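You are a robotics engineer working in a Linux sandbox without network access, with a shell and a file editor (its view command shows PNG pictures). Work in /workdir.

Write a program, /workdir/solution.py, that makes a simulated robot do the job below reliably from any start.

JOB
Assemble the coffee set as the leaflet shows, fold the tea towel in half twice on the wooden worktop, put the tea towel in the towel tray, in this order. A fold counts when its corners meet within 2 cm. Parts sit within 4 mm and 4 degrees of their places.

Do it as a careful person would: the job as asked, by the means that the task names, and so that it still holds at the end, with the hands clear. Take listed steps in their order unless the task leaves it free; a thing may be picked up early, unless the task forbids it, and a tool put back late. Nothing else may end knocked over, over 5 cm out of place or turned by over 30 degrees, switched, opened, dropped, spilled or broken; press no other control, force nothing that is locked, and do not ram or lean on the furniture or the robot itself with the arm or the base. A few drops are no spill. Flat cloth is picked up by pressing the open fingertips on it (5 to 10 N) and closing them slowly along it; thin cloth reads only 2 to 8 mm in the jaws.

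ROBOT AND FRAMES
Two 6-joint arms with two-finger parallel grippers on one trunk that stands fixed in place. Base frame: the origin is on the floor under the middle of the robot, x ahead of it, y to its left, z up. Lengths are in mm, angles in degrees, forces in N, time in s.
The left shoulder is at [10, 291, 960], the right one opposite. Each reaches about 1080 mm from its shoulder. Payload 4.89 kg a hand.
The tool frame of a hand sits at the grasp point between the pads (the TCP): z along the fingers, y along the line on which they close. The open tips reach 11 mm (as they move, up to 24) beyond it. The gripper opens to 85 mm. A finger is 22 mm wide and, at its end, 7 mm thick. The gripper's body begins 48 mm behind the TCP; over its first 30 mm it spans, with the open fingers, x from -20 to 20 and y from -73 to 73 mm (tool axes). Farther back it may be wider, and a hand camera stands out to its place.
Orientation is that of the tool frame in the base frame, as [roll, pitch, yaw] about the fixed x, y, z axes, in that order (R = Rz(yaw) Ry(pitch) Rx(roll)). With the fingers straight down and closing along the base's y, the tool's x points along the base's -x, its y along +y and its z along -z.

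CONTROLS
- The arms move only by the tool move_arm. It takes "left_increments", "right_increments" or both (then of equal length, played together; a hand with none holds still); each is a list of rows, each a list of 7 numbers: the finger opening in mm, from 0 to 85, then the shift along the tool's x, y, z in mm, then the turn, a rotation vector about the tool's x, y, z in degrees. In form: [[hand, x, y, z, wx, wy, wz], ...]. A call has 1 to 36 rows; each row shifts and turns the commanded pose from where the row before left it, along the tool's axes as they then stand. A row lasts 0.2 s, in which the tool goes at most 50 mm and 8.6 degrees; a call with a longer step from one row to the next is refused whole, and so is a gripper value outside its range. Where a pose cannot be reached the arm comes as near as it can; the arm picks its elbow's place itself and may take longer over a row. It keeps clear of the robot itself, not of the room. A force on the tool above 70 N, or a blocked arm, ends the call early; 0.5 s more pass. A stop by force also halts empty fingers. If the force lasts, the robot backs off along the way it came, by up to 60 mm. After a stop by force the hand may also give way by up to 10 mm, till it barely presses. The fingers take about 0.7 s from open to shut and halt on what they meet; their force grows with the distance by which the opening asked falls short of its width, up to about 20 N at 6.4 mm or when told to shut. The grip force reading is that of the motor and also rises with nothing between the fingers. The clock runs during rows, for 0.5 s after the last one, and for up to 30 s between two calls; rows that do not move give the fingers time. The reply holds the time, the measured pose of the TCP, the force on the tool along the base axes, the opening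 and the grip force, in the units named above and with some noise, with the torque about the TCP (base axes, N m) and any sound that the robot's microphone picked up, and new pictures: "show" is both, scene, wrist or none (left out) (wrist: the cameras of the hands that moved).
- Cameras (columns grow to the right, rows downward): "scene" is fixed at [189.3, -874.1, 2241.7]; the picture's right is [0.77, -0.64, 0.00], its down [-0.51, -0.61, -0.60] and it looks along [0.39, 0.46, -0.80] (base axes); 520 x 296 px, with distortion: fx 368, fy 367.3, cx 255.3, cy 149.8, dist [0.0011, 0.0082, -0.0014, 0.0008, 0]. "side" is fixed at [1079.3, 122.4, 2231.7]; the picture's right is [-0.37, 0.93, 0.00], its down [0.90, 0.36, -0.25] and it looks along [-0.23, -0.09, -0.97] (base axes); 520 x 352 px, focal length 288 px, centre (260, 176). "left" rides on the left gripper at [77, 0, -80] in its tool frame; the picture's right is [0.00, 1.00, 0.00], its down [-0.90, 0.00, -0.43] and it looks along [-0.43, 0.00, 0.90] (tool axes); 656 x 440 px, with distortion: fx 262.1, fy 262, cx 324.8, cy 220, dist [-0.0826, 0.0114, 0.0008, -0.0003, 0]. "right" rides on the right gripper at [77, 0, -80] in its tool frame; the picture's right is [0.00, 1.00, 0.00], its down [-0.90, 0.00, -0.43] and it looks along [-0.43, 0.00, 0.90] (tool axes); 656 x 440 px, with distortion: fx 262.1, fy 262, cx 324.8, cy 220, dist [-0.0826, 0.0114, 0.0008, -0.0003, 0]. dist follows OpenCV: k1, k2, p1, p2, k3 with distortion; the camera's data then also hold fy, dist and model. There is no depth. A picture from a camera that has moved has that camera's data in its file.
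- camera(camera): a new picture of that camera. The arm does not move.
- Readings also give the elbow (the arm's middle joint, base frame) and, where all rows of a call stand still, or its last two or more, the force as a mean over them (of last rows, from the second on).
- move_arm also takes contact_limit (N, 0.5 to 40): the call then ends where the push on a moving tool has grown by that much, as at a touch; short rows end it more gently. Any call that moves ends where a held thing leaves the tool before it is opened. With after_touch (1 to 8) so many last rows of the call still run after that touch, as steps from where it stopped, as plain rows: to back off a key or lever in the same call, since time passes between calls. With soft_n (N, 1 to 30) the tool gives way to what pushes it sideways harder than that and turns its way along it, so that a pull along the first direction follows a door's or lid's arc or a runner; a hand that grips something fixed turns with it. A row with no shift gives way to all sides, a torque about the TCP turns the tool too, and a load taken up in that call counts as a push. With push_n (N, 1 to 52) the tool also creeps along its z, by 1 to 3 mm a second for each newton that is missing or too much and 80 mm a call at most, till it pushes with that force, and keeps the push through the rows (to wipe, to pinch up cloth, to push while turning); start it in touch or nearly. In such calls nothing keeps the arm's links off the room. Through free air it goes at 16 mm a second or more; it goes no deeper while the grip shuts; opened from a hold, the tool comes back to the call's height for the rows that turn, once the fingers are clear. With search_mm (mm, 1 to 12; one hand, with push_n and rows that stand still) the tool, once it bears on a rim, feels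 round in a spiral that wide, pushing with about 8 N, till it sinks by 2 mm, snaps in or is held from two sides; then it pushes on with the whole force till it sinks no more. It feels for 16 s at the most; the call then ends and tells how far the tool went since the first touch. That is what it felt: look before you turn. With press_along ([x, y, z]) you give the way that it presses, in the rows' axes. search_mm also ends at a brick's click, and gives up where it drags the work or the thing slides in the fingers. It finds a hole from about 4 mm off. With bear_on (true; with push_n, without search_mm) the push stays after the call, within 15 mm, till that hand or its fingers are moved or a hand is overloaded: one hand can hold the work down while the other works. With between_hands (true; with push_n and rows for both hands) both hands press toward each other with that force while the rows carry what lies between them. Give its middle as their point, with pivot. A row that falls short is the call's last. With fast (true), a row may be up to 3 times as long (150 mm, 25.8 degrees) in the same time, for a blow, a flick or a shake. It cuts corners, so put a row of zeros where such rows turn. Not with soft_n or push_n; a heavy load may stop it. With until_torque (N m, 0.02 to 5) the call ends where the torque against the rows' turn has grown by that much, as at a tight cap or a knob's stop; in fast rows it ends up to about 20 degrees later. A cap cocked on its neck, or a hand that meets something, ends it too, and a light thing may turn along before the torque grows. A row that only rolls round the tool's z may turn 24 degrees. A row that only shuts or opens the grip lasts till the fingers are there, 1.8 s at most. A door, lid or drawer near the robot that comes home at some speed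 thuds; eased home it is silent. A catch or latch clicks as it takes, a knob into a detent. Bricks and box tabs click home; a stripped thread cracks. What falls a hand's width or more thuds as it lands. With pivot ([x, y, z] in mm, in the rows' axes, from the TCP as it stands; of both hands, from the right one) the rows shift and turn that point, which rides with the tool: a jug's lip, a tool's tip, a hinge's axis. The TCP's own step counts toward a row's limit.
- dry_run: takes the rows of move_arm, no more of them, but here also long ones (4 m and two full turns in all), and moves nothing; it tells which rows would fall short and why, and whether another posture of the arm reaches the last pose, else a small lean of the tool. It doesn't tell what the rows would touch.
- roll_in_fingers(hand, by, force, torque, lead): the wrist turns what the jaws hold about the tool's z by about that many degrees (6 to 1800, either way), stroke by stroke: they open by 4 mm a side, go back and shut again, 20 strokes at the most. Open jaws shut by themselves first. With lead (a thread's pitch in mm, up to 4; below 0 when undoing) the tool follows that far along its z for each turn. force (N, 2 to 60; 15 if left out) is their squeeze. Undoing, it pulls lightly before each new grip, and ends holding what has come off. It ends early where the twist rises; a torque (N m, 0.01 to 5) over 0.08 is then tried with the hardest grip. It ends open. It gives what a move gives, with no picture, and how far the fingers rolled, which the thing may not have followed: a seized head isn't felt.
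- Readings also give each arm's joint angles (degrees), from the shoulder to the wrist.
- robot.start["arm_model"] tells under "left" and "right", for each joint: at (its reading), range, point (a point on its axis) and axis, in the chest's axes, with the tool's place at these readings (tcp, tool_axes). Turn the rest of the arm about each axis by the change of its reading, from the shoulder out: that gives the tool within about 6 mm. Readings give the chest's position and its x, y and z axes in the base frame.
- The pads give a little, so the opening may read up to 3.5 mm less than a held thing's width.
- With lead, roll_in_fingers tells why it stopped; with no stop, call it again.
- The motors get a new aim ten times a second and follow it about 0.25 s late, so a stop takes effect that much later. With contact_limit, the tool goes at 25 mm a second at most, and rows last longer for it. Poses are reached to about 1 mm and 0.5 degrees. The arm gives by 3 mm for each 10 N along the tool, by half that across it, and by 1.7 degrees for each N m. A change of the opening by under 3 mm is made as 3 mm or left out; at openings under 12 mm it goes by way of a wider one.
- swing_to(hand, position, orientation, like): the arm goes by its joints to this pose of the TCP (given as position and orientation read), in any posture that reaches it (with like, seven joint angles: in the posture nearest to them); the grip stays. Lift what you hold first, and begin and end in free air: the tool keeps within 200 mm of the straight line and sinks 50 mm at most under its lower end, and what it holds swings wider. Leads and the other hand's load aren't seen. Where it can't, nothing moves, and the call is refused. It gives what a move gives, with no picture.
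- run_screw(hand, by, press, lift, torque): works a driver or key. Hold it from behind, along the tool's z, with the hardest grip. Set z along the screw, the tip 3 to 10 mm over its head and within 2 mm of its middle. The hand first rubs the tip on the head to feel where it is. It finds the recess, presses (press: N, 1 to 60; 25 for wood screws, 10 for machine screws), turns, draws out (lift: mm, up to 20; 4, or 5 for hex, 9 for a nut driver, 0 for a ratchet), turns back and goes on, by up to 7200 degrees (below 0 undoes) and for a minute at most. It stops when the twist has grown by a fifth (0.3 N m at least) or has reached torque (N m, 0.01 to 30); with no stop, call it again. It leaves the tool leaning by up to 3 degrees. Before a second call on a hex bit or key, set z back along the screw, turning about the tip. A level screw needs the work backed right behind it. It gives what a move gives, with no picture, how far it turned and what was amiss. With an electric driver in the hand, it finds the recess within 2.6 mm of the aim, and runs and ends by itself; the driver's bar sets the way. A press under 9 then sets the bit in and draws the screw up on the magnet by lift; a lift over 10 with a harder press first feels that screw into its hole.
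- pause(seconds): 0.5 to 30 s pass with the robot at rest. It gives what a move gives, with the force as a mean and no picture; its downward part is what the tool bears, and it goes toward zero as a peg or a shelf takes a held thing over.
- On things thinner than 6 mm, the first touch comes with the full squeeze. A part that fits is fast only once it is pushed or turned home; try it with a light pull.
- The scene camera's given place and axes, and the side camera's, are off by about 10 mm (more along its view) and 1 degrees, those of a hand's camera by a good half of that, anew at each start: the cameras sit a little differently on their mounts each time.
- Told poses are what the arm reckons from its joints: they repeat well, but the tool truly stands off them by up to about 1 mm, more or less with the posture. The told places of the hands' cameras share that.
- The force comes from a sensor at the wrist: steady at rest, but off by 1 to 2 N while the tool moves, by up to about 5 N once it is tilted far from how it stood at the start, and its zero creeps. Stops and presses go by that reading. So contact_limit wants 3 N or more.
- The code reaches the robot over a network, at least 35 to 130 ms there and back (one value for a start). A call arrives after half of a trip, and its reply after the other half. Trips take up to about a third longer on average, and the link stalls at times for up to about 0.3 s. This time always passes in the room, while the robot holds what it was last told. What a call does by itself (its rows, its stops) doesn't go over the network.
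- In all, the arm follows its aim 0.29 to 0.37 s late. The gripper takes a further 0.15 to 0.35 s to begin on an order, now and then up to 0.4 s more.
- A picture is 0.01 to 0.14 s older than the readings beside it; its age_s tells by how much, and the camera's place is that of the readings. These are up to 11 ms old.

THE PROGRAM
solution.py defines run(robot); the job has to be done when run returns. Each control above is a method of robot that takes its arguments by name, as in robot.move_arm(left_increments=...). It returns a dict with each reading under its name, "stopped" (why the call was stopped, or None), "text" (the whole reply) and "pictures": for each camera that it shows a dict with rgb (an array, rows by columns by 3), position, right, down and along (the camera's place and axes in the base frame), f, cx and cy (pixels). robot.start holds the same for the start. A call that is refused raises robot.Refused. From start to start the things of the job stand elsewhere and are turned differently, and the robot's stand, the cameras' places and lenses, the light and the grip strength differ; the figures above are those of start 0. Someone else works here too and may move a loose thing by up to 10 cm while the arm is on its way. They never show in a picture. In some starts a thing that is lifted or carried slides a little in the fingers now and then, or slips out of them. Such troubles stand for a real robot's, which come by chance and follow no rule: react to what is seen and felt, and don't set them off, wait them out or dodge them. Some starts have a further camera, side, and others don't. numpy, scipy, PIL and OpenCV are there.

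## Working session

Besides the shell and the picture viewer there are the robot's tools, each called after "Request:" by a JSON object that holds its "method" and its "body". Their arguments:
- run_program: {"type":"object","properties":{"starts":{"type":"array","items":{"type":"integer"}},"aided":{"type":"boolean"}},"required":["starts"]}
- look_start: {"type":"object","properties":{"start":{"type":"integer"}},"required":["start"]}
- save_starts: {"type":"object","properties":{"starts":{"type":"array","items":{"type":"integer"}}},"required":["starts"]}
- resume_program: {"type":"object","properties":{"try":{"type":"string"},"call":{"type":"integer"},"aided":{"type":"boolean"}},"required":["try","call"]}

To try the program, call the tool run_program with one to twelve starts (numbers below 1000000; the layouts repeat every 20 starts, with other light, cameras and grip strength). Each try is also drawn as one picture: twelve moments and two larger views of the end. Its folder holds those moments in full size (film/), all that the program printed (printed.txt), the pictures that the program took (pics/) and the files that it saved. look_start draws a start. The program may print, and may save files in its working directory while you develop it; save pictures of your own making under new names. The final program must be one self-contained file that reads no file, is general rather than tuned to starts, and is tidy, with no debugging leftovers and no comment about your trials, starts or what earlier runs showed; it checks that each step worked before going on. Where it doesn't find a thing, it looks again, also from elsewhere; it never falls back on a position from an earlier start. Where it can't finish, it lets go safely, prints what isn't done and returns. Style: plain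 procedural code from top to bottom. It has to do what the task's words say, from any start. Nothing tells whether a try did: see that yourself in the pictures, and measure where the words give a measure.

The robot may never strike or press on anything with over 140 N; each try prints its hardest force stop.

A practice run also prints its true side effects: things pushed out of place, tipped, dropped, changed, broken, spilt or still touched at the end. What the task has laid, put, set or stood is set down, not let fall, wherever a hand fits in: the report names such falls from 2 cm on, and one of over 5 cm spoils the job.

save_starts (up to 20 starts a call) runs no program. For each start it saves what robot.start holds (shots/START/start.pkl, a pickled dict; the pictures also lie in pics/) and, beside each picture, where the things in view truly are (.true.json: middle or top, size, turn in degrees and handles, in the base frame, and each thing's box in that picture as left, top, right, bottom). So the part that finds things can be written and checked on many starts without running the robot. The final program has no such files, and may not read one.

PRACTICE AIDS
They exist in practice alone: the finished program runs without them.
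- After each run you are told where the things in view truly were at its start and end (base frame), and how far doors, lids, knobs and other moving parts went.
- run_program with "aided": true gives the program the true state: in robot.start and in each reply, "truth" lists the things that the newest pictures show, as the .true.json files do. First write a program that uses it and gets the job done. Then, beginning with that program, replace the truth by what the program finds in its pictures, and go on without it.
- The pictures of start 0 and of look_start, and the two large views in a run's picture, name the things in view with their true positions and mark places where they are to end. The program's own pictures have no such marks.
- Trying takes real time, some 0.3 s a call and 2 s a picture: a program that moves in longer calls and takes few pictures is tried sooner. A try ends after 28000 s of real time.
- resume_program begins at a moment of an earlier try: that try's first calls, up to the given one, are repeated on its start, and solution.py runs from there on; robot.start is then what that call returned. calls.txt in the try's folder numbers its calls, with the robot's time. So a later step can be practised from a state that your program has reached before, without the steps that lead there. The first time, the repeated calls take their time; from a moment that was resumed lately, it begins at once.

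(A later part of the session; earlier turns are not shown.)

```bash
cd /workdir; cat src/a_head.py src/b_move.py; cat tmp/tab4.py; cat src/dbg.py src/dbg2.py; cat mk.sh
```

```text
"""Assembles the coffee set, folds the tea towel in half twice and lays it in the towel tray.

A pose is [x, y, z, lean_x, lean_y, spin]: the point between the shut fingertips (mm, base frame), how far the
fingers lean from straight down toward +x and +y, and their turn about the vertical (degrees).
"""
import itertools

import cv2
import numpy as np
from scipy import ndimage
from scipy.optimize import least_squares
from scipy.spatial.transform import Rotation

TABLE = 910.0                       # height of the worktop
HANDS = ('left', 'right')
SIDE = {'left': 1, 'right': -1}
DOWN = np.diag([-1.0, 1.0, -1.0])   # tool axes with the fingers straight down
TIP = 24.0                          # the shut fingertips lie this far beyond the TCP
CAMERA = np.array([77.0, 0.0, -80.0 - TIP])
REACH = 805.0                       # the most that stretch() may be

# The parts in the leaflet's order. width and opening: of the grip; hold: height of the fingertips over the
# part's foot; seat: height of its foot over the worktop once in place; sure: score at which it counts as seen.
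PARTS = {
    'tasting glass': dict(radius=29, height=70, width=57, opening=80, hold=38, seat=8.3, ring='big ring', sure=0.42),
    'filter saucer': dict(radius=40, height=18, width=79.5, opening=85, hold=4, seat=72, ring='big ring', sure=0.58),
    'filter chamber': dict(radius=26, height=52, width=51.5, opening=74, hold=26, seat=79.7, ring='big ring', sure=0.55),
    'filter press': dict(radius=22, height=41, width=12, opening=36, hold=31, seat=82.3, ring='big ring', sure=0.62),
    'filter lid': dict(radius=28, height=27, width=16, opening=38, hold=16, seat=125.4, ring='big ring', sure=0.68),
    'milk pot': dict(radius=19, height=44, width=37, opening=58, hold=14, seat=8, ring='small ring', sure=0.62),
}
RINGS = ('big ring', 'small ring')
RING_SPACING = 79.0

TOWEL = (301.0, 403.0)              # the open towel, front to back and side to side
STACK = (147.0, 198.0)              # the same once it is folded twice
TRAY = (250.0, 300.0)               # the tray's rim, side to side and front to back
THINNEST = 0.7                      # the jaws read more than this with cloth in them
OVERHANG = 30                       # how far the near hem is drawn over the front edge
TAKEN_UP = 43                       # the cloth that the pinch and the crease take up in the first fold
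OFF_CENTRE = 12                     # how far toward its four corners the folded towel's open end is clamped
ASIDE = 2                           # how far the first fold sets the top layer to the right

# How far each hand reaches over in the second fold, as the top layer draws back a little when it is let go.
SIDE_OVER = {'left': 4, 'right': 9}

# The second fold's arc: the share of the way gone and the height of the hands there.
ARC = ((0, 0.03, 0.25, 0.45, 0.55, 0.65, 0.8, 0.92, 1), (0, 14, 107, 184, 193, 166, 95, 31, 0))

# The ways of the fingertips that hold the folded towel, as distance ahead, height and forward lean: up from the
# worktop's front edge, and down about the tray's middle.
WAY_UP = ((-2, 3, 88), (-3, 25, 75), (10, 80, 50), (45, 150, 30), (90, 235, 30))
WAY_DOWN = ((115, 235, 30), (35, 125, 30), (-35, 60, 42), (-76, 36, 55))

# A picture is read in four tones: brightness, blue against red, green against both, and the blue tone less what
# overexposure adds to it.
LIGHT, BLUE, GREEN, PALE = 0, 1, 2, 3
FAINT = (0.05, 0.025, 0.012)        # slope per mm of each tone below which an edge counts for little

# The level circles that each thing shows: tone, +1 where the tone falls outward, radius, height over its foot.
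CIRCLES = {
    'tasting glass': [(BLUE, 1, 29.5, 70), (BLUE, -1, 25.5, 70), (BLUE, 1, 24.5, 10), (GREEN, 1, 29.5, 68)],
    'filter saucer': [(BLUE, 1, 40.5, 18), (LIGHT, 1, 26, 9), (LIGHT, -1, 29, 9)],
    'filter chamber': [(BLUE, 1, 26.5, 52), (LIGHT, -1, 23, 52)],
    'filter press': [(BLUE, 1, 22.5, 5), (BLUE, 1, 6, 41)],
    'filter lid': [(BLUE, 1, 28, 8), (LIGHT, -1, 8.5, 22)],
    'milk pot': [(BLUE, 1, 19.5, 44), (LIGHT, -1, 15, 42)],
    'big ring': [(GREEN, 1, 36.5, 11), (GREEN, -1, 27, 10)],
    'small ring': [(GREEN, 1, 26, 10), (GREEN, -1, 17, 10)],
}
PRESS_KNOB = [(LIGHT, 1, 6, 41)]    # all that shows of the press inside the chamber

# Viewpoints over the worktop: the camera's x, y and z, then the hand's tilt and spin.
SURVEY = {
    'left': [(640, 480, 1270, 0, 0), (760, 560, 1230, 0, -75), (620, 300, 1220, 12, 0), (760, 300, 1230, 0, 75),
             (680, 330, 1270, 0, -30)],
    'right': [(640, -400, 1270, 0, 0), (740, -490, 1230, 0, 75), (620, -280, 1220, 12, 0), (740, -170, 1230, 0, -75),
              (640, -100, 1270, 0, 0)],
}
PARKED = {'left': (450, 450, 1150, 0, 0, 0), 'right': (450, -450, 1150, 0, 0, 0)}

now = {}      # the robot, its newest readings and the openings last asked for
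known = {}    # what has been seen: camera corrections, the worktop's bounds and the foot of each thing


# ---------------------------------------------------------------- poses and moves

def vec(*values):
    return np.array(values, float)


def norm(a):
    return np.linalg.norm(a, axis=-1)


def heading(angle):
    return vec(np.cos(np.radians(angle)), np.sin(np.radians(angle)), 0)


def posed(point, tilt=0, spin=0):
    """The pose whose fingers lean by tilt away from the side that the camera is on."""
    return np.r_[point, tilt * heading(spin)[:2], spin]


def shifted(p, x=0, y=0, z=0):
    return p + vec(x, y, z, 0, 0, 0)


def axes(poses):
    """The tool axes (as columns) of one pose or of many."""
    lean = Rotation.from_rotvec(poses[..., [4, 3, 5]] * (1, -1, 0), degrees=True)
    spin = Rotation.from_rotvec(poses[..., 3:] * (0, 0, 1), degrees=True)
    return (lean * spin).as_matrix() @ DOWN


def pose(hand):
    R = Rotation.from_euler('xyz', now[hand + '_orientation'], degrees=True).as_matrix()
    level = max(norm(R[:2, 2]), 1e-9)
    lean = R[:2, 2] / level * np.degrees(np.arctan2(level, -R[2, 2]))
    rest = DOWN @ axes(vec(0, 0, 0, *lean, 0)).T @ R @ DOWN
    return np.r_[now[hand + '_position'] + TIP * R[:, 2], lean, np.degrees(np.arctan2(rest[1, 0], rest[0, 0]))]


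def width(hand):
    return now[hand + '_grip_width']


def stretch(hand, poses):
    """The distance that the upper arm and the forearm have to span for these poses."""
    z = axes(poses)[..., 2]
    wrist = poses[..., :3] - (242 + TIP) * z - (60, 420 * SIDE[hand], 960)
    turn = np.arctan2(wrist[..., 1], wrist[..., 0]) + SIDE[hand] * np.arcsin(134 / norm(wrist[..., :2]))
    out = np.stack([np.cos(turn), np.sin(turn), 0 * turn], -1)
    link = np.cross(z, np.cross((0, 0, 1), out))
    joint = wrist - 100 * link / norm(link)[..., None]
    return np.hypot((joint * out).sum(-1), joint[..., 2])


def reachable(hand, p):
    """The pose p, drawn back toward the robot as far as the hand's reach needs."""
    while stretch(hand, p) > REACH and p[0] > 400:
        p = shifted(p, -5)
    return p


def play(paths, grips=None, **options):
    """Plays one pose and opening a row for each hand; tells whether all rows ran and the hands got there."""
    count = len(next(iter(paths.values())))
    openings = {h: np.broadcast_to(now[h + '_asked'] if grips is None else grips, count) for h in paths}
    for first in range(0, count, 36):
        rows = {}
        for hand, path in paths.items():
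            chain = np.vstack([pose(hand), path[first:first + 36]])
            R = axes(chain)
            tcp = chain[:, :3] - TIP * R[:, :, 2]
            shifts = np.einsum('ni,nij->nj', np.diff(tcp, axis=0), R[:-1])
            turns = Rotation.from_matrix(R[:-1].transpose(0, 2, 1) @ R[1:]).as_rotvec(degrees=True)
            rows[hand + '_increments'] = np.c_[openings[hand][first:first + 36], shifts, turns].tolist()
            now[hand + '_asked'] = rows[hand + '_increments'][-1][0]
        last = first + 36 >= count
        now.update(now['robot'].move_arm(**rows, **(options if last else {**options, 'show': 'none'})))
        short = max(norm(pose(hand)[:3] - path[:first + 36][-1][:3]) for hand, path in paths.items())
        if now['stopped'] or short > (6 if last else 10) and 'push_n' not in options:
            return False
    return True


def move(ways, grip=None, step=40, rest=0, **options):
    """Moves the hands in step through their poses, at most step mm a row, then rests for so many rows."""
    chains = {hand: np.vstack([pose(hand), way]) for hand, way in ways.items()}
    legs = [np.abs(np.diff(chain, axis=0)) for chain in chains.values()]
    rows = np.max([np.maximum(norm(d[:, :3]) / step, (norm(d[:, 3:5]) + d[:, 5]) / 7.5) for d in legs], axis=0)
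    clock = np.r_[0, np.cumsum(rows + 1e-6)]
    ticks = np.r_[np.linspace(0, clock[-1], int(np.ceil(clock[-1])) + 1)[1:], [clock[-1]] * rest]
    paths = {hand: np.stack([np.interp(ticks, clock, c) for c in chain.T], 1) for hand, chain in chains.items()}
    return play(paths, grip, **options)


def stay(hands, grips, **options):
    return play({hand: np.tile(pose(hand), (len(grips), 1)) for hand in hands}, grips, **options)


def release(hand):
    """Lowers what a hand still holds till it touches, and lets it go."""
    if THINNEST < width(hand) and now[hand + '_asked'] < width(hand) - 0.5:
        move({hand: np.r_[pose(hand)[:2], TABLE + 4, pose(hand)[3:]]}, step=5, contact_limit=4)
        stay([hand], [min(width(hand) + 14, 85)])


def require(worked, failure):
    if not worked:
        raise RuntimeError(failure)


# ---------------------------------------------------------------- keeping clear of things

def finger_end(opening):
    """Where the fingers end along the tool's z, from the shut fingertips."""
    return np.interp(opening, (20, 36, 58, 72, 85), (0, -1.5, -5, -8.5, -13))


def hull(opening):
    """Points on the gripper and its camera, in tool axes from the shut fingertips."""
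    end, half = finger_end(opening), opening / 2
    boxes = [((-11, 11), (half, half + 8), (end - 20, end)), ((-13, 13), (half, half + 18), (end - 40, end - 20)),
             ((-18, 18), (half, min(73, half + 33)), (-72, end - 40)),
             ((-20, 20), (0, min(73, half + 38)), (-102, -72)), ((40, 102), (0, 35), (-144, -90))]
    points = [np.array(list(itertools.product(*[np.linspace(*span, 4) for span in box]))) for box in boxes]
    points += [[44 * heading(a) + (0, 0, z) for a in range(0, 181, 22)] for z in (-102, -134, -174)]
    points = np.vstack(points)
    return np.vstack([points, points * (1, -1, 1)])


def obstacles(but=None):
    """The board and the parts as upright cylinders: x, y, radius and the height of the top."""
    big, small = (known[ring] for ring in RINGS)
    things = [(*(big + (small - big) * k)[:2], 50, TABLE + 13) for k in (-0.1, 0.45, 0.95)]
    for name, part in PARTS.items():
        if name != but and name in known:
            things.append((*known[name][:2], part['radius'], known[name][2] + part['height']))
    return things


def spread(poses, points):
    return poses[:, None, :3] + points @ axes(poses).transpose(0, 2, 1)


def clearance(poses, points, things):
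    """For each pose, how near the points come to the things or to the leaflet, which leans back."""
    P = spread(poses, points)
    gap = 0.8 * (known['leaflet'] + 0.6 * (P[..., 2] - TABLE) - P[..., 0])
    for x, y, radius, top in things:
        gap = np.minimum(gap, np.hypot(np.maximum(norm(P[..., :2] - (x, y)) - radius, 0), np.maximum(P[..., 2] - top, 0)))
    return gap.min(1)


def lowest(poses, points, things, beside, above):
    """For each pose, the least height at which the points pass everything by these margins."""
    P = spread(poses, points)
    floor = np.maximum(TABLE + above, TABLE + (P[..., 0] + beside - known['leaflet']) / 0.6)
    for x, y, radius, top in things:
        floor = np.where(norm(P[..., :2] - (x, y)) < radius + beside, np.maximum(floor, top + above), floor)
    return poses[:, 2] + (floor - P[..., 2]).max(1)


def travel(goal, points, things, margin=22, **options):
    """Takes the right hand to the goal, or as low over it as is clear, by the shortest clear way within reach."""
    start = pose('right')
    vias = [goal] + [end + np.r_[radius * heading(a), 0, 0, 0] for end in (start, goal) for radius in (90, 180)
                     for a in range(0, 360, 45)]
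    best = None
    for via in vias:
        way = np.vstack([np.linspace(a, b, 2 + int(max(norm((b - a)[:2]) / 12, abs(b - a)[5] / 6)))
                         for a, b in ((start, via), (via, goal))])
        gone = np.r_[0, np.cumsum(norm(np.diff(way[:, :2], axis=0)) + np.abs(np.diff(way[:, 5])))]
        beside = np.minimum(margin, 3 + 0.2 * np.minimum(gone, gone[-1] - gone))
        floor = lowest(way, points, things, beside[:, None], margin)
        z = (floor - 2 * np.maximum(np.abs(gone - gone[:, None]) - 12, 0)).max(1)
        z = np.maximum(z, np.interp(gone, gone[[0, -1]], (start[2], goal[2])))
        way[:, 2] = np.minimum(np.maximum.accumulate(z), np.maximum.accumulate(z[::-1])[::-1])
        way = np.vstack([way, shifted(goal, z=max(floor[-1] - goal[2], 0))])
        beyond = max(stretch('right', way).max() - max(REACH + 5, stretch('right', start)), 0)
        cost = gone[-1] + 3 * way[:, 2].max() + 1000 * beyond
        if best is None or cost < best[0]:
            best = (cost, way)
        if via is goal and beyond == 0:
            break
    return move({'right': best[1]}, **options)


import re,glob,sys,numpy as np
NV=int(sys.argv[1]); rows=[]
num=lambda s:[int(x) for x in re.findall(r'(?<![c\d])[-+]?\d+',re.sub(r'c\d(-c\d)?','',s))]
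for run in sys.argv[2:]:
  for f in sorted(glob.glob(f'runs/{run}_start*/log.txt')):
    L=open(f).read(); no=int(re.search(r'start(\d+)',f).group(1))
    st=[num(s) for s in re.findall(r'see_stack -> .*TRUE (.*)',L)]
    odd=re.findall('PRINT.*|thick.*|play.*False.{60}|crash',L)
    if len(st)<3: print(no,'incomplete',odd); continue
    w=re.findall(r'take_hems left -> \w+ cpu \S+ \(([\d.]+)',L)
    g=lambda s:' '.join('(%+3d,%+3d)'%(s[k],s[k+1]) for k in (3,6,9))+' M%2d'%s[-1]
    rows.append((no//20%NV,no,'w',*w,'M%2d |'%st[0][-1],g(st[1]),'|',g(st[-1]),'| d1 %+d d2 %+d d3 %+d'%tuple(st[-1][k]-st[1][k] for k in (3,6,9)),'top %d>%d'%(st[1][-2],st[-1][-2]),*odd))
for r in sorted(rows): print(*r)


# ======== debugging wrapper (not part of the final program)
import builtins, os, pickle, re, time, traceback
np.set_printoptions(precision=1, suppress=True, linewidth=220)
TRUE = {}; SHOTS = []; TAG = ['']
def log(*a):
    with open('log.txt', 'a') as f: builtins.print('%6.1f' % now.get('t', 0), *a, file=f)
def start_no():
    m = re.search(r'start(\d+)', os.getcwd()); return int(m.group(1)) if m else -1
def absorb():
    for t in now.get('truth') or []: TRUE[t['name']] = t
def short(x):
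    if isinstance(x, dict): return 'D'
    if isinstance(x, (list, tuple)): return '[' + ','.join(short(k) for k in x[:6]) + ']'
    if isinstance(x, np.ndarray): return (str(x) if x.shape != (4, 3) else ' '.join('(%d,%d)' % tuple(k[:2]) for k in x)) if x.size <= 12 else 'A'
    if isinstance(x, (float, np.floating)): return '%.2f' % x
    return str(x)
def traced(name, args=2, after=None):
    f = globals()[name]
    def g(*a, **k):
        TAG.append(name + ' ' + ' '.join(x for x in a if isinstance(x, str))); t = time.process_time()
        try: r = f(*a, **k)
        finally: TAG.pop()
        log('#', name, *[short(x) for x in a[:args]], '->', short(r), 'cpu %.1f' % (time.process_time()-t), after(*a) if after else '')
        return r
    globals()[name] = g
_play = play
def play(paths, grips=None, **o):
    r = _play(paths, grips, **o); absorb()
    if (not r or 'contact_limit' in o) and not TAG[-1].startswith('touch'): log('  play', TAG[-1], r, now['stopped'], *[(h, str(pose(h)), 'to', str(paths[h][-1]), 'F', now[h+'_force'], 'w', width(h)) for h in paths])
    return r
_view = view
def view(hand):
    v = _view(hand)
    SHOTS.append(dict(tag=TAG[-1], hand=hand, pic=dict(now['pictures'][hand]), pose=pose(hand), truth=dict(TRUE), w=width(hand), t=now['t']))
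    return v
def err(name):
    if name not in TRUE or name not in known: return ''
    t = TRUE[name]; return 'err %s z%s tilt %s' % (known[name][:2]-t['centre'][:2], t['foot_top_z'], t['tilt'])
def inhand(name, *a):
    if name not in TRUE: return ''
    p = pose('right'); t = TRUE[name]
    return 'in hand %s held %s tilt %s w %s' % ((vec(*t['centre'])-(0, 0, PARTS[name]['height']/2)-p[:3])@axes(p), a[3], t['tilt'], width('right'))
def off(views, name):
    s = 'seen %s ' % (known[name]-seat_of(name))
    if name in TRUE:
        b = TRUE['serving board']; c = vec(*b['centre'])+heading(b['yaw'])*(45.5 if name == 'milk pot' else -33.5)
        s += 'true %s z%s tilt %s' % ((TRUE[name]['centre']-c)[:2], TRUE[name]['foot_top_z'], TRUE[name]['tilt'])
    return s
traced('calibrate', 0, lambda *a: (str(known['left']), str(known['right'])))
traced('find_front_edge', 0, lambda *a: TRUE.get('wooden worktop', {}).get('top'))
traced('find_leaflet', 0, lambda *a: TRUE.get('coffee set leaflet', {}).get('centre'))
traced('find_board', 0); traced('find_part', 2, lambda v, n: err(n)); traced('look_again', 1); traced('survey', 0)
traced('plan_grip'); traced('pick', 1, lambda n, l: (err(n), width('right'))); traced('set_down', 1, inhand)
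traced('touch_down', 0); traced('board_in_place', 1); traced('is_seated', 2, off); traced('put', 1)
_run = run
def run(robot):
    try: _run(robot)
    except Exception: log('# crash', traceback.format_exc())
    log('# over')
    pickle.dump(dict(shots=SHOTS, known=known), open('shots.pkl', 'wb'))
def print(*a): log('# PRINT', *a)


def tow(*a):
    if 'tea towel' not in TRUE: return ''
    t = TRUE['tea towel']; c = np.array(t['own_corners']); E = TRUE['wooden worktop']['top'][0]-315 if 0 else known['edge']
    d = {f'{a}{b}': np.linalg.norm((c[a]-c[b])[:2]) for a, b in [(0,1),(3,2),(0,3),(1,2),(0,2),(1,3)]}
    f = lambda a, b: '(%+d,%+d,%d)' % (*(c[a]-c[b])[:2], c[a][2]-910)
    if d['01'] > 200 and d['03'] > 300: return 'TRUE ' + ' '.join('(%d,%d,%d)' % tuple(k-(0, 0, 910)) for k in c)
    if d['03'] > 300: rel = 'c1%s c3(%d,%d,%d) c2-c3%s' % (f(1,0), c[3][0]-E, c[3][1], c[3][2]-910, f(2,3))
    else: rel = ' '.join('c%d%s' % (k, f(k,0)) for k in (1, 2, 3))
    return 'TRUE c0(%d,%d,%d) ' % (c[0][0]-E, c[0][1], c[0][2]-910) + rel + ' top %d MAX %.0f' % (t['top_z']-910, max(d.values()) if d['03'] < 300 else max(d['01'], d['32']))
def peek(tag, hand='left'):
    now.update({k: v for k, v in now['robot'].camera(camera='scene').items() if k == 'truth'}); absorb(); log('# peek', tag, tow())
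for _n in ('see_towel', 'see_stack'): traced(_n, 0, tow)
traced('take_hems', 1, lambda h, *a: (width(h), tow() if h == 'left' else ''))
_stay = stay
def stay(hands, grips, **o):
    r = _stay(hands, grips, **o)
    if TAG[-1].startswith('take_hems') and width(hands[0]) > 4: log('# thick', hands, width(hands[0]))
    return r
traced('pinch', 2, lambda h, *a: [width(k) for k in h])
for _n in ('fold_sideways', 'carry', 'is_in_tray'): traced(_n, 0)
traced('see_tray', 0, lambda: (str(known['tray']), '%.1f' % known['tray turn'], TRUE.get('towel tray', {}).get('centre'), TRUE.get('towel tray', {}).get('yaw')))
#!/bin/sh
cd /workdir; cat src/[a-z]_*.py > main.py; cat main.py "$@" > solution.py; python3 -c "import ast;ast.parse(open('solution.py').read())"; wc -l main.py
```

```bash
cd /workdir; python3 tmp/tab4.py 3 058; echo; python3 tmp/tab4.py 4 057; echo; python3 tmp/tab4.py 4 056 | head -20; ls runs | tail -30; ls runs | sed 's/.*start//' | sort -n | uniq | tr '\n' ' '
```

```text
0 780 w 3.2 M19 | ( +3, -3) (-17, +2) ( -6, +0) M21 | (+18, +0) ( +0, +5) (+11, +9) M19 | d1 +15 d2 +17 d3 +17 top 19>27
0 782 w 4.0 M 6 | ( +4, -1) ( +0, +3) ( +5, +0) M 6 | ( +5, -2) ( +7, +6) (+20,+10) M22 | d1 +1 d2 +7 d3 +15 top 19>26
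0 786 w 3.5 M10 | ( +4, +0) ( +0, +7) ( +5, +2) M 8 | ( +6, +4) (+10,+15) (+19,+12) M22 | d1 +2 d2 +10 d3 +14 top 22>24
1 800 w 3.2 M10 | ( +4, +2) (-12, +6) ( -6, +4) M16 | ( +5, +4) ( -2,+12) ( +8,+17) M19 | d1 +1 d2 +10 d3 +14 top 22>27
1 802 w 4.1 M 9 | ( +4, +0) ( +2, +5) ( +9, +2) M 9 | ( +5, +7) ( +7,+10) (+19,+12) M22 | d1 +1 d2 +5 d3 +10 top 20>23 thick ['left'] 4.1
1 806 w 3.6 M 7 | ( +5, +2) ( +1, +6) ( +3, +5) M 6 | ( +6, +3) ( +7, +6) (+15,+12) M19 | d1 +1 d2 +6 d3 +12 top 20>23
2 820 w 4.4 M 8 | ( +6, +0) ( +1, -3) ( +4, -3) M 6 | ( +8, +0) (+14, +7) (+20,+10) M22 | d1 +2 d2 +13 d3 +16 top 20>24 thick ['right'] 7.2 thick ['left'] 4.4
2 822 w 3.6 M10 | ( +5, +0) ( -6, +3) ( -1, +4) M11 | ( +7, +2) ( +2, +9) (+12,+13) M18 | d1 +2 d2 +8 d3 +13 top 19>23
2 826 w 3.5 M 9 | ( +3, -1) ( -1, +7) ( -2, +1) M 9 | ( +6, -1) ( +7,+11) (+16,+13) M21 | d1 +3 d2 +8 d3 +18 top 20>24

720 incomplete []
726 incomplete []
740 incomplete []
746 incomplete []
760 incomplete []
766 incomplete []

660 incomplete ['PRINT Not done: put the tea towel in the tray (the tea towel was not found folded twice).']
666 incomplete ['PRINT Not done: put the tea towel in the tray (the tea towel was not found folded twice).']
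680 incomplete ['PRINT Not done: put the tea towel in the tray (the tea towel was not found folded twice).']
686 incomplete ['PRINT Not done: put the tea towel in the tray (the tea towel was not found folded twice).']
700 incomplete ['PRINT Not done: put the tea towel in the tray (the tea towel was not found folded twice).']
706 incomplete ['PRINT Not done: put the tea towel in the tray (the tea towel was not found folded twice).']
055_start600
055_start602
055_start606
055_start620
055_start622
055_start626
055_start640
055_start642
055_start646
056_start660
056_start666
056_start680
056_start686
056_start700
056_start706
057_start720
057_start726
057_start740
057_start746
057_start760
057_start766
058_start780
058_start782
058_start786
058_start800
058_start802
058_start806
058_start820
058_start822
058_start826
0 2 3 6 12 15 20 21 22 24 25 26 29 30 31 32 33 34 35 37 39 40 41 42 43 44 45 46 47 48 49 52 54 55 59 60 62 66 71 72 75 82 86 92 95 100 102 106 112 115 122 123 126 132 135 142 143 145 146 152 155 160 162 163 166 175 180 182 183 186 190 195 200 202 203 206 215 220 222 223 226 235 240 241 242 245 246 248 249 251 252 253 255 257 259 260 262 265 266 268 269 270 271 272 273 275 277 279 280 282 286 295 320 322 326 340 342 346 360 362 366 380 382 386 400 402 406 420 422 426 440 442 446 460 462 466 480 482 486 500 501 502 503 504 505 506 507 508 509 511 513 515 517 519 520 522 526 540 542 546 555 560 562 566 575 580 582 586 600 602 606 620 622 626 640 642 646 660 662 666 680 682 686 700 702 706 720 726 740 741 743 744 745 746 748 749 750 751 752 753 757 759 760 761 763 765 766 768 771 773 777 779 780 782 786 800 802 806 820 822 826 840 842 846 860 862 866 880 882 886 900 902 906 940 942 946 1000 1001 1002 1003 1004 1006 1007 1014 1016 1018 1100 1101 1105 1108 1109 1110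 1111 1112 1113 1115 1117 1119 
```

```bash
cd /workdir; cat src/c_see.py src/d_set.py
```

```text
# ---------------------------------------------------------------- pictures

def view(hand):
    """The newest picture of a hand's camera, with its tones and the pixels that the fingers leave free."""
    picture = now['pictures'][hand]
    log = np.log(picture['rgb'].astype(np.float32) + 6)
    tones = [log.mean(2), log[..., 2] - log[..., 0], log[..., 1] - 0.55 * log[..., 0] - 0.45 * log[..., 2]]
    tones.append(tones[BLUE] - np.float32(np.interp(picture['rgb'][..., 0], (244, 252), (0, 0.14))))
    t = 8 + 1.1 * width(hand)
    finger = np.array([(0, 408), (t + 10, 408), (t + 12, 355), (t + 8, 330), (t - 12, 280), (t - 12, 256), (t + 36, 256),
                       (t + 80, 325), (t + 150, 335), (t + 235, 425), (t + 235, 445), (0, 445)])
    free = np.ones(log.shape[:2], np.uint8)
    for side in (1, -1):
        cv2.fillPoly(free, [np.int32(finger * (side, 1) + (picture['cx'], picture['cy'] - 220))], 0)
    return dict(picture, hand=hand, tones=tones, free=free, position=vec(*picture['position']),
                axes=np.array([picture['right'], picture['down'], picture['along']], float))


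def eye(v, correction=None):
    """The place and the axes (as rows) of a view's camera, corrected for how it sits on its mount."""
    c = known[v['hand']] if correction is None else correction
    return v['position'] + c[:3] @ v['axes'], Rotation.from_rotvec(c[3:], degrees=True).as_matrix() @ v['axes']


def project(v, points):
    place, R = eye(v)
    q = (points - place) @ R.T
    depth = np.maximum(q[..., 2], 1)
    x, y = q[..., 0] / depth, q[..., 1] / depth
    k1, k2, p1, p2, k3 = v.get('dist', np.zeros(5))
    r = np.minimum(x * x + y * y, 4)
    s = 1 + r * (k1 + r * (k2 + r * k3))
    column = v['f'] * (x * s + 2 * p1 * x * y + p2 * (r + 2 * x * x)) + v['cx']
    row = v.get('fy', v['f']) * (y * s + p1 * (r + 2 * y * y) + 2 * p2 * x * y) + v['cy']
    return np.stack([column, row], -1).astype(np.float32)


def plane(low, high, cell, z):
    """A grid of points at height z; its rows go along x and its columns along y."""
    x, y = np.meshgrid(*[np.arange(low[k], high[k] + 1e-6, cell) for k in (0, 1)], indexing='ij')
    return np.stack([x, y, np.full_like(x, z)], -1)


def sample(image, pixels):
    return cv2.remap(image, pixels, None, cv2.INTER_LINEAR)


def blur(image, sigma):
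    return cv2.GaussianBlur(image, (0, 0), sigma)


def matches(a, b, half, span):
    """Where patches of one flattened picture lie in another: row, column, shift and how firm the shift is."""
    for r, c in np.argwhere((a[1] & b[1])[::20, ::20]) * 20:
        n = half + span
        s = cv2.matchTemplate(b[0][r - n:r + n + 1, c - n:c + n + 1], a[0][r - half:r + half + 1, c - half:c + half + 1],
                              cv2.TM_CCOEFF_NORMED)
        i, j = np.unravel_index(s.argmax(), s.shape)
        if s[i, j] < 0.6 or not (0 < i < 2 * span and 0 < j < 2 * span):
            continue
        k = s[i - 1:i + 2, j - 1:j + 2].astype(float)
        mixed = (k[0, 2] + k[2, 0] - k[0, 0] - k[2, 2]) / 4
        bend = np.array([[2 * k[1, 1] - k[0, 1] - k[2, 1], mixed], [mixed, 2 * k[1, 1] - k[1, 0] - k[1, 2]]])
        if np.linalg.eigvalsh(bend)[0] > 0.004:
            shift = vec(i, j) - span + np.linalg.solve(bend, vec(k[2, 1] - k[0, 1], k[1, 2] - k[1, 0]) / 2)
            yield r, c, shift, np.linalg.cholesky(bend / 0.2)


def calibrate(views):
    """Finds how both hand cameras sit on their mounts, from the wood grain that their views have in common."""
    cell, half = 1.5, 14
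    P = plane((560, -680), (1150, 700), cell, TABLE)
    for span in (12, 3):
        flat = []
        for v in views:
            pixels = project(v, P)
            light = sample(v['tones'][LIGHT], pixels)
            seen = sample(v['free'], pixels) * (norm(P - v['position']) < 560)
            flat.append((np.clip(blur(light, 0.8) - blur(light, 4), -0.08, 0.08),
                         cv2.erode(seen, np.ones((2 * (half + span) + 1,) * 2, np.uint8), borderValue=0)))
        pairs = []
        for i, j in itertools.combinations(range(len(views)), 2):
            found = [(P[r, c], P[r, c] + vec(*shift * cell, 0), firm) for r, c, shift, firm in matches(flat[i], flat[j], half, span)]
            if found:
                here, there, firm = map(np.array, zip(*found))
                rays = [(v, (points - eye(v)[0]) @ eye(v)[1].T) for v, points in ((views[i], here), (views[j], there))]
                pairs.append((*rays, firm))

        def landing(x, v, rays):
            place, R = eye(v, x[:6] if v['hand'] == 'left' else x[6:])
            d = rays @ R
            return place[:2] + d[:, :2] * (TABLE - place[2]) / d[:, 2:]

        def misses(x):
            apart = [np.einsum('ni,nij->nj', landing(x, *a) - landing(x, *b), firm).ravel() for a, b, firm in pairs]
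            return np.concatenate(apart + [x * np.tile((0.1, 0.1, 0.1, 0.8, 0.8, 0.8), 2)])

        x = np.r_[known['left'], known['right']]
        for scale in (3, 1, 0.4):
            x = least_squares(misses, x, loss='cauchy', f_scale=scale).x
        known['left'], known['right'] = x[:6], x[6:]
    agree = np.abs(misses(x)) < 0.6
    return agree.sum() > 400 and agree.mean() > 0.5


def circle_map(views, circles, low, high, cell, z, least=0.6):
    """How well a thing with these circles fits the views (up to 1) with its foot at each point of a grid."""
    n = int(43 / cell) + 2
    dx, dy = np.mgrid[-n:n + 1, -n:n + 1] * cell
    distance = np.hypot(dx, dy) + 1e-6
    total = weight = 0
    for tone, sign, radius, height in circles:
        P = plane(low[:2] - n * cell, high[:2] + n * cell, cell, z + height)
        ring = np.exp(-2 * ((distance - radius) / cell) ** 2)
        ring /= ring.sum()
        along_x = along_y = seen = 0
        for v in views:
            pixels = project(v, P)
            trust = cv2.erode(sample(v['free'], pixels), None) * np.clip((560 - norm(P - v['position'])) / 200, 0, 1)
            gx, gy = np.gradient(sample(v['tones'][tone], pixels), cell)
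            k = trust / np.sqrt(gx * gx + gy * gy + FAINT[tone] ** 2)
            along_x, along_y, seen = along_x + gx * k, along_y + gy * k, seen + trust
        total = total - sign * (cv2.filter2D(along_x, -1, ring * dx / distance) + cv2.filter2D(along_y, -1, ring * dy / distance))
        weight = weight + cv2.filter2D(seen, -1, ring)
    return (total / np.maximum(weight, least * len(circles)))[n:-n, n:-n]


def spot(views, circles, near, span, least=0.6):
    """The score and the foot of the best fit within span (mm, one value or one for x and y) of a foot."""
    for cell in (1.5, 0.5) if np.max(span) > 12 else (0.5,):
        fit = blur(circle_map(views, circles, near[:2] - span, near[:2] + span, cell, near[2], least), 0.5 / cell)
        near = np.r_[near[:2] - span + cell * vec(*np.unravel_index(fit.argmax(), fit.shape)), near[2]]
        span = 3
    return fit.max(), near


def mosaic(views, P, tone, share=0.5):
    """A tone at the points P: of the views that see a point, the one that this share of them lies below."""
    layers = []
    for v in views:
        pixels = project(v, P)
        layers.append(np.where(sample(v['free'], pixels) > 0, sample(v['tones'][tone], pixels) - wood(v)[tone], np.nan))
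    layers = np.sort(layers, axis=0)
    rank = np.maximum(np.isfinite(layers).sum(0) - 1, 0) * share
    return np.take_along_axis(layers, rank.astype(int)[None], 0)[0]


def wood(v):
    """The tones of bare wood in a view: the reddest large part of what it shows of the worktop."""
    if 'wood' not in v:
        pixels = project(v, plane((620, -600), (1100, 700), 6, TABLE))
        tones = np.stack([sample(tone, pixels)[sample(v['free'], pixels) > 0] for tone in v['tones']], 1)
        low, high = np.percentile(tones[:, BLUE], (10, 25))
        v['wood'] = np.median(tones[(tones[:, BLUE] >= low) & (tones[:, BLUE] <= high)], axis=0)
        v['wood'][PALE] = v['wood'][BLUE]
    return v['wood']


def find_front_edge(views):
    P = plane((480, -450), (760, 450), 1, TABLE)
    blue = np.nan_to_num(mosaic(views, P, BLUE), nan=0.5)
    step = np.median(blue[:-4] - blue[4:], axis=1)
    require(step.max() > 0.1, 'the front edge of the worktop was not found')
    return P[ndimage.gaussian_filter1d(step, 1).argmax() + 2, 0, 0]


def find_leaflet(views):
    """The x of the leaflet's foot: the nearest long pale band behind the parts."""
    feet = np.array([known[name] for name in CIRCLES if name in known])
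    P = plane((feet[:, 0].max(), feet[:, 1].min()), (known['edge'] + 600, feet[:, 1].max()), 2, TABLE)
    pale = ndimage.binary_opening(np.nan_to_num(mosaic(views, P, BLUE)) > 0.25, np.ones((2, 70)))
    rows = np.flatnonzero(pale.any(1))
    return P[rows[0] if len(rows) else -1, 0, 0] - 5


def viewpoint(x, y, z, tilt, spin):
    p = posed((x, y, z), tilt, spin)
    return shifted(p, *-axes(p) @ CAMERA)


def survey(hands, aside=0):
    """Pictures from every viewpoint of these hands, moved aside by so many mm."""
    views = []
    for k in range(len(SURVEY['right'])):
        goals = {hand: shifted(viewpoint(*SURVEY[hand][k]), -aside, aside) for hand in hands}
        if k == 0 and 'leaflet' in known:
            travel(goals['right'], hull(85), obstacles())
        move(goals, grip=85, rest=2, show='wrist')
        views += [view(hand) for hand in hands if hand in now['pictures']]
    return views


# ---------------------------------------------------------------- the coffee set

def seat_of(name):
    return known[PARTS[name]['ring']] + (0, 0, PARTS[name]['seat'])


def find_board(views):
    middle, span = vec(known['edge'] + 220, -290, TABLE), vec(220, 390)
    (big_score, big), (small_score, small) = (spot(views, CIRCLES[ring], middle, span) for ring in RINGS)
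    found = big_score > 0.35 and small_score > 0.35 and abs(norm(big - small) - RING_SPACING) < 4
    if found:
        known.update(zip(RINGS, (big, small)))
    return found


def find_part(views, name):
    """Looks for an upright part on the worktop and on the board."""
    middle, span = vec(known['edge'] + 220, -290, TABLE), vec(220, 390)
    fits = [spot(views, CIRCLES[name], middle, span)]
    if RINGS[0] in known:
        fits.append(spot(views, CIRCLES[name], (known[RINGS[0]] + known[RINGS[1]]) / 2 + (0, 0, 8), 80))
    score, foot = max(fits, key=lambda fit: fit[0])
    found = score > 0.7 * PARTS[name]['sure']
    if found:
        known[name] = foot
    return found


def first_look():
    """Calibrates the cameras and finds the worktop's bounds, the board and the parts."""
    views = []
    for aside in (0, 40, -40):
        views = views[-10:] + survey(HANDS, aside)
        if calibrate(views):
            known['edge'] = find_front_edge(views)
            if all([find_part(views, name) for name in PARTS] + [find_board(views), find_tray(views)]):
                known['leaflet'] = find_leaflet(views)
                known['towel'] = outline(views, (known['edge'] + 5, -400), (known['leaflet'] - 10, known['tray'][1]), TABLE).mean(0)
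                move({'left': vec(*PARKED['left'])})
                return
    raise RuntimeError('the board, the six parts and the tray were not all found')


def look_again(loose):
    """Surveys the board and the loose parts anew; the first of these has to be found."""
    for aside in (0, 40):
        views = survey(['right'], aside)
        find_board(views)
        if [find_part(views, name) for name in loose][0]:
            return
    raise RuntimeError(f'the {loose[0]} was not found')


def follow(v, loose):
    """Updates the loose parts that a view shows, also where they have been moved; returns their names."""
    shown = []
    for name in loose:
        for span in (8, 115):
            score, foot = spot([v], CIRCLES[name], known[name], span)
            if score > PARTS[name]['sure']:
                known[name] = foot
                shown.append(name)
                break
    return shown


def grip_pose(name, foot, tilt, spin):
    """The pose in which the fingers hold a part that stands at this foot."""
    part = PARTS[name]
    p = posed(foot, tilt, spin)
    lean = np.sin(np.radians(abs(tilt)))
    over = part['hold'] + (11 * lean if name in ('filter saucer', 'filter lid') else 0)
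    return shifted(p, *(vec(0, 0, over) - axes(p)[:, 2] * finger_end(part['width'])))


def plan_grip(name):
    """The tilt, and the spins for picking and for seating, that keep the hand clear and within reach."""
    part = PARTS[name]
    tilts, spins = np.arange(-16, 25, 2), np.arange(-170, 171, 10)
    under = [thing for thing in obstacles(name) if norm(vec(*thing[:2]) - seat_of(name)[:2]) < 10]
    beside = [thing for thing in obstacles(name) if thing not in under]
    rise = part['height'] - part['hold'] + 30
    merits = []
    for foot, opening, things in ((known[name], part['opening'], obstacles(name)), (seat_of(name), part['width'] + 12, beside)):
        poses = np.array([grip_pose(name, foot, tilt, spin) for tilt in tilts for spin in spins])
        beyond = np.maximum(stretch('right', shifted(poses, z=max(rise, 70))), stretch('right', poses)) - REACH
        wrist = np.degrees(np.arctan2(foot[1] + 420, foot[0] - 60)) - 10 - poses[:, 5]
        beyond = np.maximum(beyond, np.abs(wrist) - 166)
        merit = np.minimum(clearance(poses, hull(opening), things), 16) - np.abs(poses[:, 5]) / 40 - 2 * np.maximum(beyond, 0)
        merits.append(merit.reshape(len(tilts), -1))
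    k = (merits[0].max(1) + merits[1].max(1) - 0.4 * np.abs(tilts)).argmax()
    return tilts[k], spins[merits[0][k].argmax()], spins[merits[1][k].argmax()]


def hover_over(p, height):
    """A pose about so high over p that is clear of everything and within reach."""
    p = shifted(p, z=height)
    for _ in range(60):
        p[2] = max(p[2], lowest(p[None], hull(85), obstacles(), 24, 24)[0])
        if stretch('right', p) < REACH:
            break
        p[:2] += 4 * (vec(60, -420) - p[:2]) / norm(vec(60, -420) - p[:2])
    return p


def pick(name, loose):
    """Looks at a part from above and grips it; returns the tilt and the spin for seating it, or None."""
    part = PARTS[name]
    for _ in range(3):
        planned = {other: known[other] for other in loose}
        tilt, spin, seat_spin = plan_grip(name)
        hover = hover_over(grip_pose(name, known[name], tilt, spin), part['height'] - part['hold'] + 50)
        travel(hover, hull(85), obstacles(), grip=85, rest=2, show='wrist')
        if name not in follow(view('right'), loose):
            return None
        if all(norm(known[other] - planned[other]) < 8 for other in loose):
            break
    p = grip_pose(name, known[name], tilt, spin)
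    above = shifted(p, z=part['height'] - part['hold'] + 8)
    if not travel(above, hull(part['opening']), obstacles(name), margin=8, grip=part['opening'], step=25, rest=1):
        return None
    if move({'right': p}, step=10, contact_limit=5):
        stay(['right'], [max(part['width'] - 8, 0)])
        if holding(name):
            return tilt, seat_spin
    let_go(part['opening'], above[2] - pose('right')[2])
    return None


def holding(name):
    return -3.5 < width('right') - PARTS[name]['width'] < 2


def let_go(opening, rise):
    stay(['right'], [min(opening, 85)])
    move({'right': shifted(pose('right'), z=rise)}, step=12)


def board_in_place(name, load):
    """Whether the ring or the saucer that shows past the held part is still where it was."""
    v = view('right')
    outline = project(v, spread(pose('right')[None], load)[0])
    cv2.fillConvexPoly(v['free'], cv2.convexHull(np.int32(outline)), 0)
    mark = 'filter saucer' if name in ('filter chamber', 'filter press', 'filter lid') else PARTS[name]['ring']
    score, foot = spot([v], CIRCLES[mark][:1], known[mark], 8, least=0.2)
    return score > 0.45 and norm(foot - known[mark]) < 4.5


def set_down(name, foot, tilt, spin, held, load):
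    """Carries the held part over a foot; returns the pose that sets it there, or None if it has slipped out."""
    p = posed(foot, tilt, spin)
    p = shifted(p, *-axes(p) @ held)
    arrived = travel(p, np.vstack([hull(PARTS[name]['width']), load]), obstacles(name), margin=19, step=22, rest=2, show='wrist')
    require(arrived or not holding(name), f'the {name} could not be carried to its place')
    return p if holding(name) else None


def touch_down(p, lift):
    """Raises the held part by lift and lowers it over p till it touches; returns how far above p it does."""
    if lift:
        raised = shifted(pose('right'), z=lift)
        move({'right': [raised, np.r_[p[:2], raised[2], p[3:]]]}, step=7)
    move({'right': shifted(p, z=-6)}, step=4, contact_limit=4)
    return pose('right')[2] - p[2]


def lower(p, rim):
    """Lowers the held part on to its seat; where it bears as high as a rim, taps round for the lowest place."""
    places, heights = [p], [touch_down(p, 0)]
    for angle in (0, 180, 60, 240, 120, 300):
        if heights[-1] < rim or np.ptp(heights) > 3:
            break
        places.append(shifted(p, *1.8 * heading(p[5] + angle)))
        heights.append(touch_down(places[-1], 7))
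    for _ in range(3):
        if pose('right')[2] - p[2] > min(heights) + 1.5:
            touch_down(places[np.argmin(heights)], 7)


def put(name, tilt, spin):
    """Seats the held part, or puts it back if the board has been moved; tells whether it is seen in its place."""
    part = PARTS[name]
    start, source = pose('right'), known[name]
    R = axes(start)
    held = (source - start[:3]) @ R * (1, 0, 1)
    load = held + np.array([part['radius'] * heading(a) + (0, 0, z) for a in range(0, 360, 30) for z in (0, part['height'])]) @ R
    target = seat_of(name)
    p = set_down(name, target, tilt, spin, held, load)
    if p is not None and not board_in_place(name, load):
        target = source
        p = set_down(name, target, tilt, start[5], held, load)
    if p is None:
        now.update(now['robot'].pause(seconds=1.5))
        return False
    lower(p, 30 if name == 'filter press' else 2.3)
    known[name] = target
    clear = part['height'] - part['hold'] + 6
    if name == 'filter press':
        let_go(part['width'] + 4, clear)
        move({'right': shifted(pose('right'), z=20)}, grip=4, step=12)
    else:
        let_go(part['width'] + 12, clear)
    travel(hover_over(pose('right'), 30), hull(85), obstacles(), step=25)
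    stay(['right'], [85, 85], show='wrist')
    return target is not source and is_seated([view('right')], name)


def is_seated(views, name):
    score, foot = spot(views, PRESS_KNOB if name == 'filter press' else CIRCLES[name], seat_of(name), 12)
    if score > 0.4:
        known[name] = foot
    return score > 0.4 and norm(foot - seat_of(name)) < 4.5


def assemble():
    for k, name in enumerate(PARTS):
        loose = list(PARTS)[k:]
        for attempt in range(6):
            if attempt:
                look_again(loose)
            grip = pick(name, loose)
            if grip is not None and put(name, *grip):
                break
        else:
            raise RuntimeError(f'the {name} could not be seated')
```

```bash
cd /workdir; ls tmp | tr '\n' ' '; ls src; cat runs/058_start782/log.txt | cut -c1-220; tail -32 runs/058_start782/calls.txt | cut -c1-160; ls runs/058_start782
```

```text
a.png arm.py arm2.py arm3.py b.png c.png d.py fake.py gap.py hullview.py i00.png i01.png i02.png i03.png i04.png i05.png i06.png lay.png lay.py lay2.py layvars.py m.png m_left0.png m_left1.png m_right0.png m_right1.png m_scene0.png m_scene1.png m_side0.png m_side1.png mont.py mounts.pkl probe.py slip.py t1.py t10.py t11.py t12.py t13.py t14.py t15.py t16.py t17.py t18.py t19.py t2.py t20.py t21.py t22.py t23.py t24.py t25.py t26.py t27.py t3.py t30.py t31.py t4.py t5.py t6.py t7.py t8.py t9.py tab.py tab2.py tab3.py tab4.py var.py var_lay.py vis0.py a_head.py
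b_move.py
c_see.py
d_set.py
dbg.py
dbg2.py
e_towel.py
z_run.py
  17.9 # survey -> [D,D,D,D,D,D] cpu 0.3 
  17.9 # calibrate -> True cpu 3.3 ('[ 2.1 -0.1  4.   0.5  0.2 -0.2]', '[ 3.7 -3.7  6.3 -0.  -0.3  0. ]')
  17.9 # find_front_edge -> 574.00 cpu 0.2 [890.0, -59.0, 910.0]
  17.9 # find_part [D,D,D,D,D,D] tasting glass -> True cpu 1.0 err [-1.   0.5] z[910.0, 980.0] tilt 0
  17.9 # find_part [D,D,D,D,D,D] filter saucer -> True cpu 0.8 err [-1.5  0. ] z[910.0, 928.0] tilt 0
  17.9 # find_part [D,D,D,D,D,D] filter chamber -> True cpu 0.5 err [-0.5  0.5] z[910.0, 962.0] tilt 0
  17.9 # find_part [D,D,D,D,D,D] filter press -> True cpu 0.6 err [-0.5  1. ] z[910.0, 951.0] tilt 0
  17.9 # find_part [D,D,D,D,D,D] filter lid -> True cpu 0.5 err [0. 0.] z[910.0, 937.0] tilt 0
  17.9 # find_part [D,D,D,D,D,D] milk pot -> True cpu 0.5 err [-0.5 -0.5] z[910.0, 954.0] tilt 0
  17.9 # find_board -> True cpu 1.0 
  17.9 # find_leaflet -> 977.00 cpu 0.0 [1073.0, -397.0, 1043.0]
  34.7 # see_towel -> (659,-159) (960,-160) (967,240) (668,241) cpu 0.3 TRUE (659,-161,1) (961,-163,1) (968,240,1) (667,241,1)
  48.7 # see_towel -> (562,-157) (845,-155) (845,246) (559,243) cpu 0.2 TRUE (561,-162,-24) (846,-157,1) (844,246,1) (555,240,-24)
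  57.7 # pinch [left,right] 36 -> True cpu 0.0 [2.0, 2.4]
  62.7 # carry -> True cpu 0.0 
  71.3 # see_towel -> (561,-153) (702,-154) (701,251) (555,240) cpu 0.2 TRUE c0(-13,-162,-7) c1(+3,+4,7) c3(-13,241,-2) c2-c3(-3,-1,10) top 16 MAX 5
  82.5   play take_hems right True None ('right', '[572.2 226.6 913.6  88.3   0.3  90.3]', 'to', '[572.  226.8 913.   88.    0.   90. ]', 'F', [-0.8, -1.4, -1.0], 'w', 50.4)
  84.4 # take_hems right -> True cpu 0.0 (2.4, '')
  90.5 # pinch [left] 24 -> True cpu 0.0 [2.8]
  98.0 # carry -> True cpu 0.1 
 110.4 # fold_sideways -> True cpu 0.2 
 115.7 # see_stack -> (553,-162) (704,-165) (704,39) (543,33) cpu 0.1 TRUE c0(-10,-163,-7) c1(-2,+4,6) c2(-6,+0,6) c3(-3,+3,11) top 19 MAX 6
 132.4 # see_tray -> None cpu 0.1 ('[814.5 402.6 910. ]', '1.1', [803.0, 401.0, 925.0], -89.0)
 137.2 # see_stack -> (609,-111) (816,-105) (808,54) (609,39) cpu 0.1 TRUE c0(36,30,1) c1(+4,-1,12) c2(+0,+3,13) c3(+5,+0,17) top 19 MAX 6
 157.7   play take_hems left True None ('left', '[571.9 -24.3 912.6  88.2  -0.3 -90.3]', 'to', '[572.  -24.2 913.   88.    0.  -90. ]', 'F', [2.0, 1.2, -0.7], 'w', 60.4)
 159.7 # take_hems left -> True cpu 0.0 (4.0, 'TRUE c0(-28,30,-6) c1(+2,+0,6) c2(-2,+5,6) c3(+3,+2,14) top 19 MAX 6')
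 180.9   play  True None ('left', '[738.1 413.1 945.7  55.    1.2 -88.7]', 'to', '[738.3 413.2 946.   55.    1.  -88.9]', 'F', [1.4, 1.2, 0.2], 'w', 4.0)
 193.4 # see_stack -> (709,311) (913,330) (898,494) (694,471) cpu 0.1 TRUE c0(119,455,5) c1(+5,-2,16) c2(+7,+6,15) c3(+20,+10,23) top 26 MAX 22
 193.4 # is_in_tray -> True cpu 0.1 
 196.3 # over
30 101.3 s move_arm
31 102.5 s move_arm
32 104.6 s move_arm
33 110.4 s move_arm
34 114.1 s move_arm
35 115.7 s move_arm
36 118.3 s move_arm
37 119.8 s move_arm
38 121.2 s move_arm
39 127.3 s move_arm
40 128.9 s move_arm
41 132.4 s move_arm
42 135.5 s move_arm
43 137.2 s move_arm
44 139.6 s move_arm
45 141.0 s move_arm
46 142.5 s move_arm
47 144.0 s move_arm
48 146.8 s move_arm
49 148.5 s move_arm
50 153.9 s move_arm
51 155.2 s move_arm
52 157.7 s move_arm
53 159.7 s move_arm
54 167.6 s move_arm
55 174.1 s move_arm
56 180.9 s move_arm
57 182.2 s move_arm
58 186.4 s move_arm
59 191.7 s move_arm
60 193.4 s move_arm
61 196.3 s move_arm
calls.txt
film
film.png
log.txt
pics
printed.txt
shots.pkl
solution.py
```

```bash
cd /workdir; cat tmp/lay2.py | head -60; cat tmp/layvars.py | head -30; sed -n 1,200p runs/058_start780/log.txt | tail -8 | cut -c1-200; tail -14 runs/058_start780/calls.txt
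```

```text
import json,glob,numpy as np,cv2,pickle
def truth(s):
    T={}
    for f in glob.glob(f'/workdir/shots/{s}/pics/*.true.json'):
        d=json.load(open(f))
        for t in (d if isinstance(d,list) else d.get('things',d.get('truth',[]))): T[t['name']]=t
    return T
if __name__=='__main__':
  tiles=[]
  for s in range(20):
    T=truth(s)
    im=np.full((260,480,3),255,np.uint8)
    P=lambda x,y:(int((800-y)/3),int((1250-x)/3))
    def rect(c,sz,yaw,col):
        a=np.radians(yaw);u=np.array([np.cos(a),np.sin(a)]);v=np.array([-u[1],u[0]])
        pts=[P(*(np.array(c[:2])+i*u*sz[0]/2+j*v*sz[1]/2)) for i,j in[(1,1),(1,-1),(-1,-1),(-1,1)]]
        cv2.polylines(im,[np.array(pts)],True,col)
    for k,t in T.items():
        if k=='tea towel': cv2.polylines(im,[np.array([P(*c[:2]) for c in t['own_corners']])],True,(0,0,255))
        elif 'top' in t: rect(t['top'],t['size'],t['yaw'],(0,140,0) if 'tray' in k else (150,150,150))
        elif 'board' in k: rect(t['centre'],t['size'],t['yaw'],(0,70,140))
        else:
            cv2.circle(im,P(*t['centre'][:2]),int(t['size'][0]/6),(200,0,0)); cv2.putText(im,k.split()[-1][:2],P(t['centre'][0]-10,t['centre'][1]+20),0,0.35,(0,0,0))
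    cv2.line(im,P(1250,0),P(500,0),(220,220,220))
    cv2.putText(im,str(s),(5,20),0,0.6,(0,0,0))
    tiles.append(im)
    b=T['serving board']; print(s,b['centre'],b['yaw'])
  cv2.imwrite('/workdir/tmp/lay.png',np.vstack([np.hstack(tiles[i*4:i*4+4]) for i in range(5)]))
FIRST = 42
VARS = [dict(way=BASE, peeks=True),
        dict(way=((-140, 130, 0), (-55, 130, 20), (35, 80, 35), (78, 25, 35))),
        dict(way=((-140, 130, 0), (-55, 130, -25), (35, 80, -45), (78, 30, -45))),
        dict(way=BASE, opening=30, inn=1),
        dict(way=BASE, anchor=(0, 0, 0)),
        dict(way=BASE, opening=56, inn=14)]
 143.2 # see_tray -> None cpu 0.1 ('[821.8 461.3 910. ]', '-1.0', [823.0, 460.0, 925.0], -91.0)
 148.3 # see_stack -> (601,-63) (809,-71) (810,88) (602,85) cpu 0.1 TRUE c0(47,79,1) c1(+3,-3,11) c2(-17,+2,7) c3(-6,+0,17) top 19 MAX 21
 167.6   play take_hems left True None ('left', '[571.9  23.3 913.4  88.   -0.  -89.8]', 'to', '[572.  23. 913.  88.   0. -90.]', 'F', [-0.5, 1.6, -2.1], 'w', 60.5)
 169.9 # take_hems left -> True cpu 0.0 (3.2, 'TRUE c0(-10,79,0) c1(+3,-7,10) c2(-18,-3,6) c3(-7,-1,19) top 19 MAX 21')
 191.5   play  True None ('left', '[745.7 474.1 945.6  54.9  -0.7 -90.7]', 'to', '[746.1 474.6 946.   55.   -0.9 -91. ]', 'F', [0.3, 0.6, -2.0], 'w', 2.9)
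 204.1 # see_stack -> (717,389) (920,383) (915,550) (716,534) cpu 0.1 TRUE c0(143,520,5) c1(+18,+0,15) c2(+0,+5,9) c3(+11,+9,22) top 27 MAX 19
 204.1 # is_in_tray -> True cpu 0.2 
 206.9 # over
48 156.5 s move_arm
49 158.2 s move_arm
50 163.8 s move_arm
51 165.1 s move_arm
52 167.6 s move_arm
53 169.9 s move_arm
54 177.8 s move_arm
55 184.6 s move_arm
56 191.5 s move_arm
57 192.8 s move_arm
58 197.2 s move_arm
59 202.3 s move_arm
60 204.1 s move_arm
61 206.9 s move_arm
```

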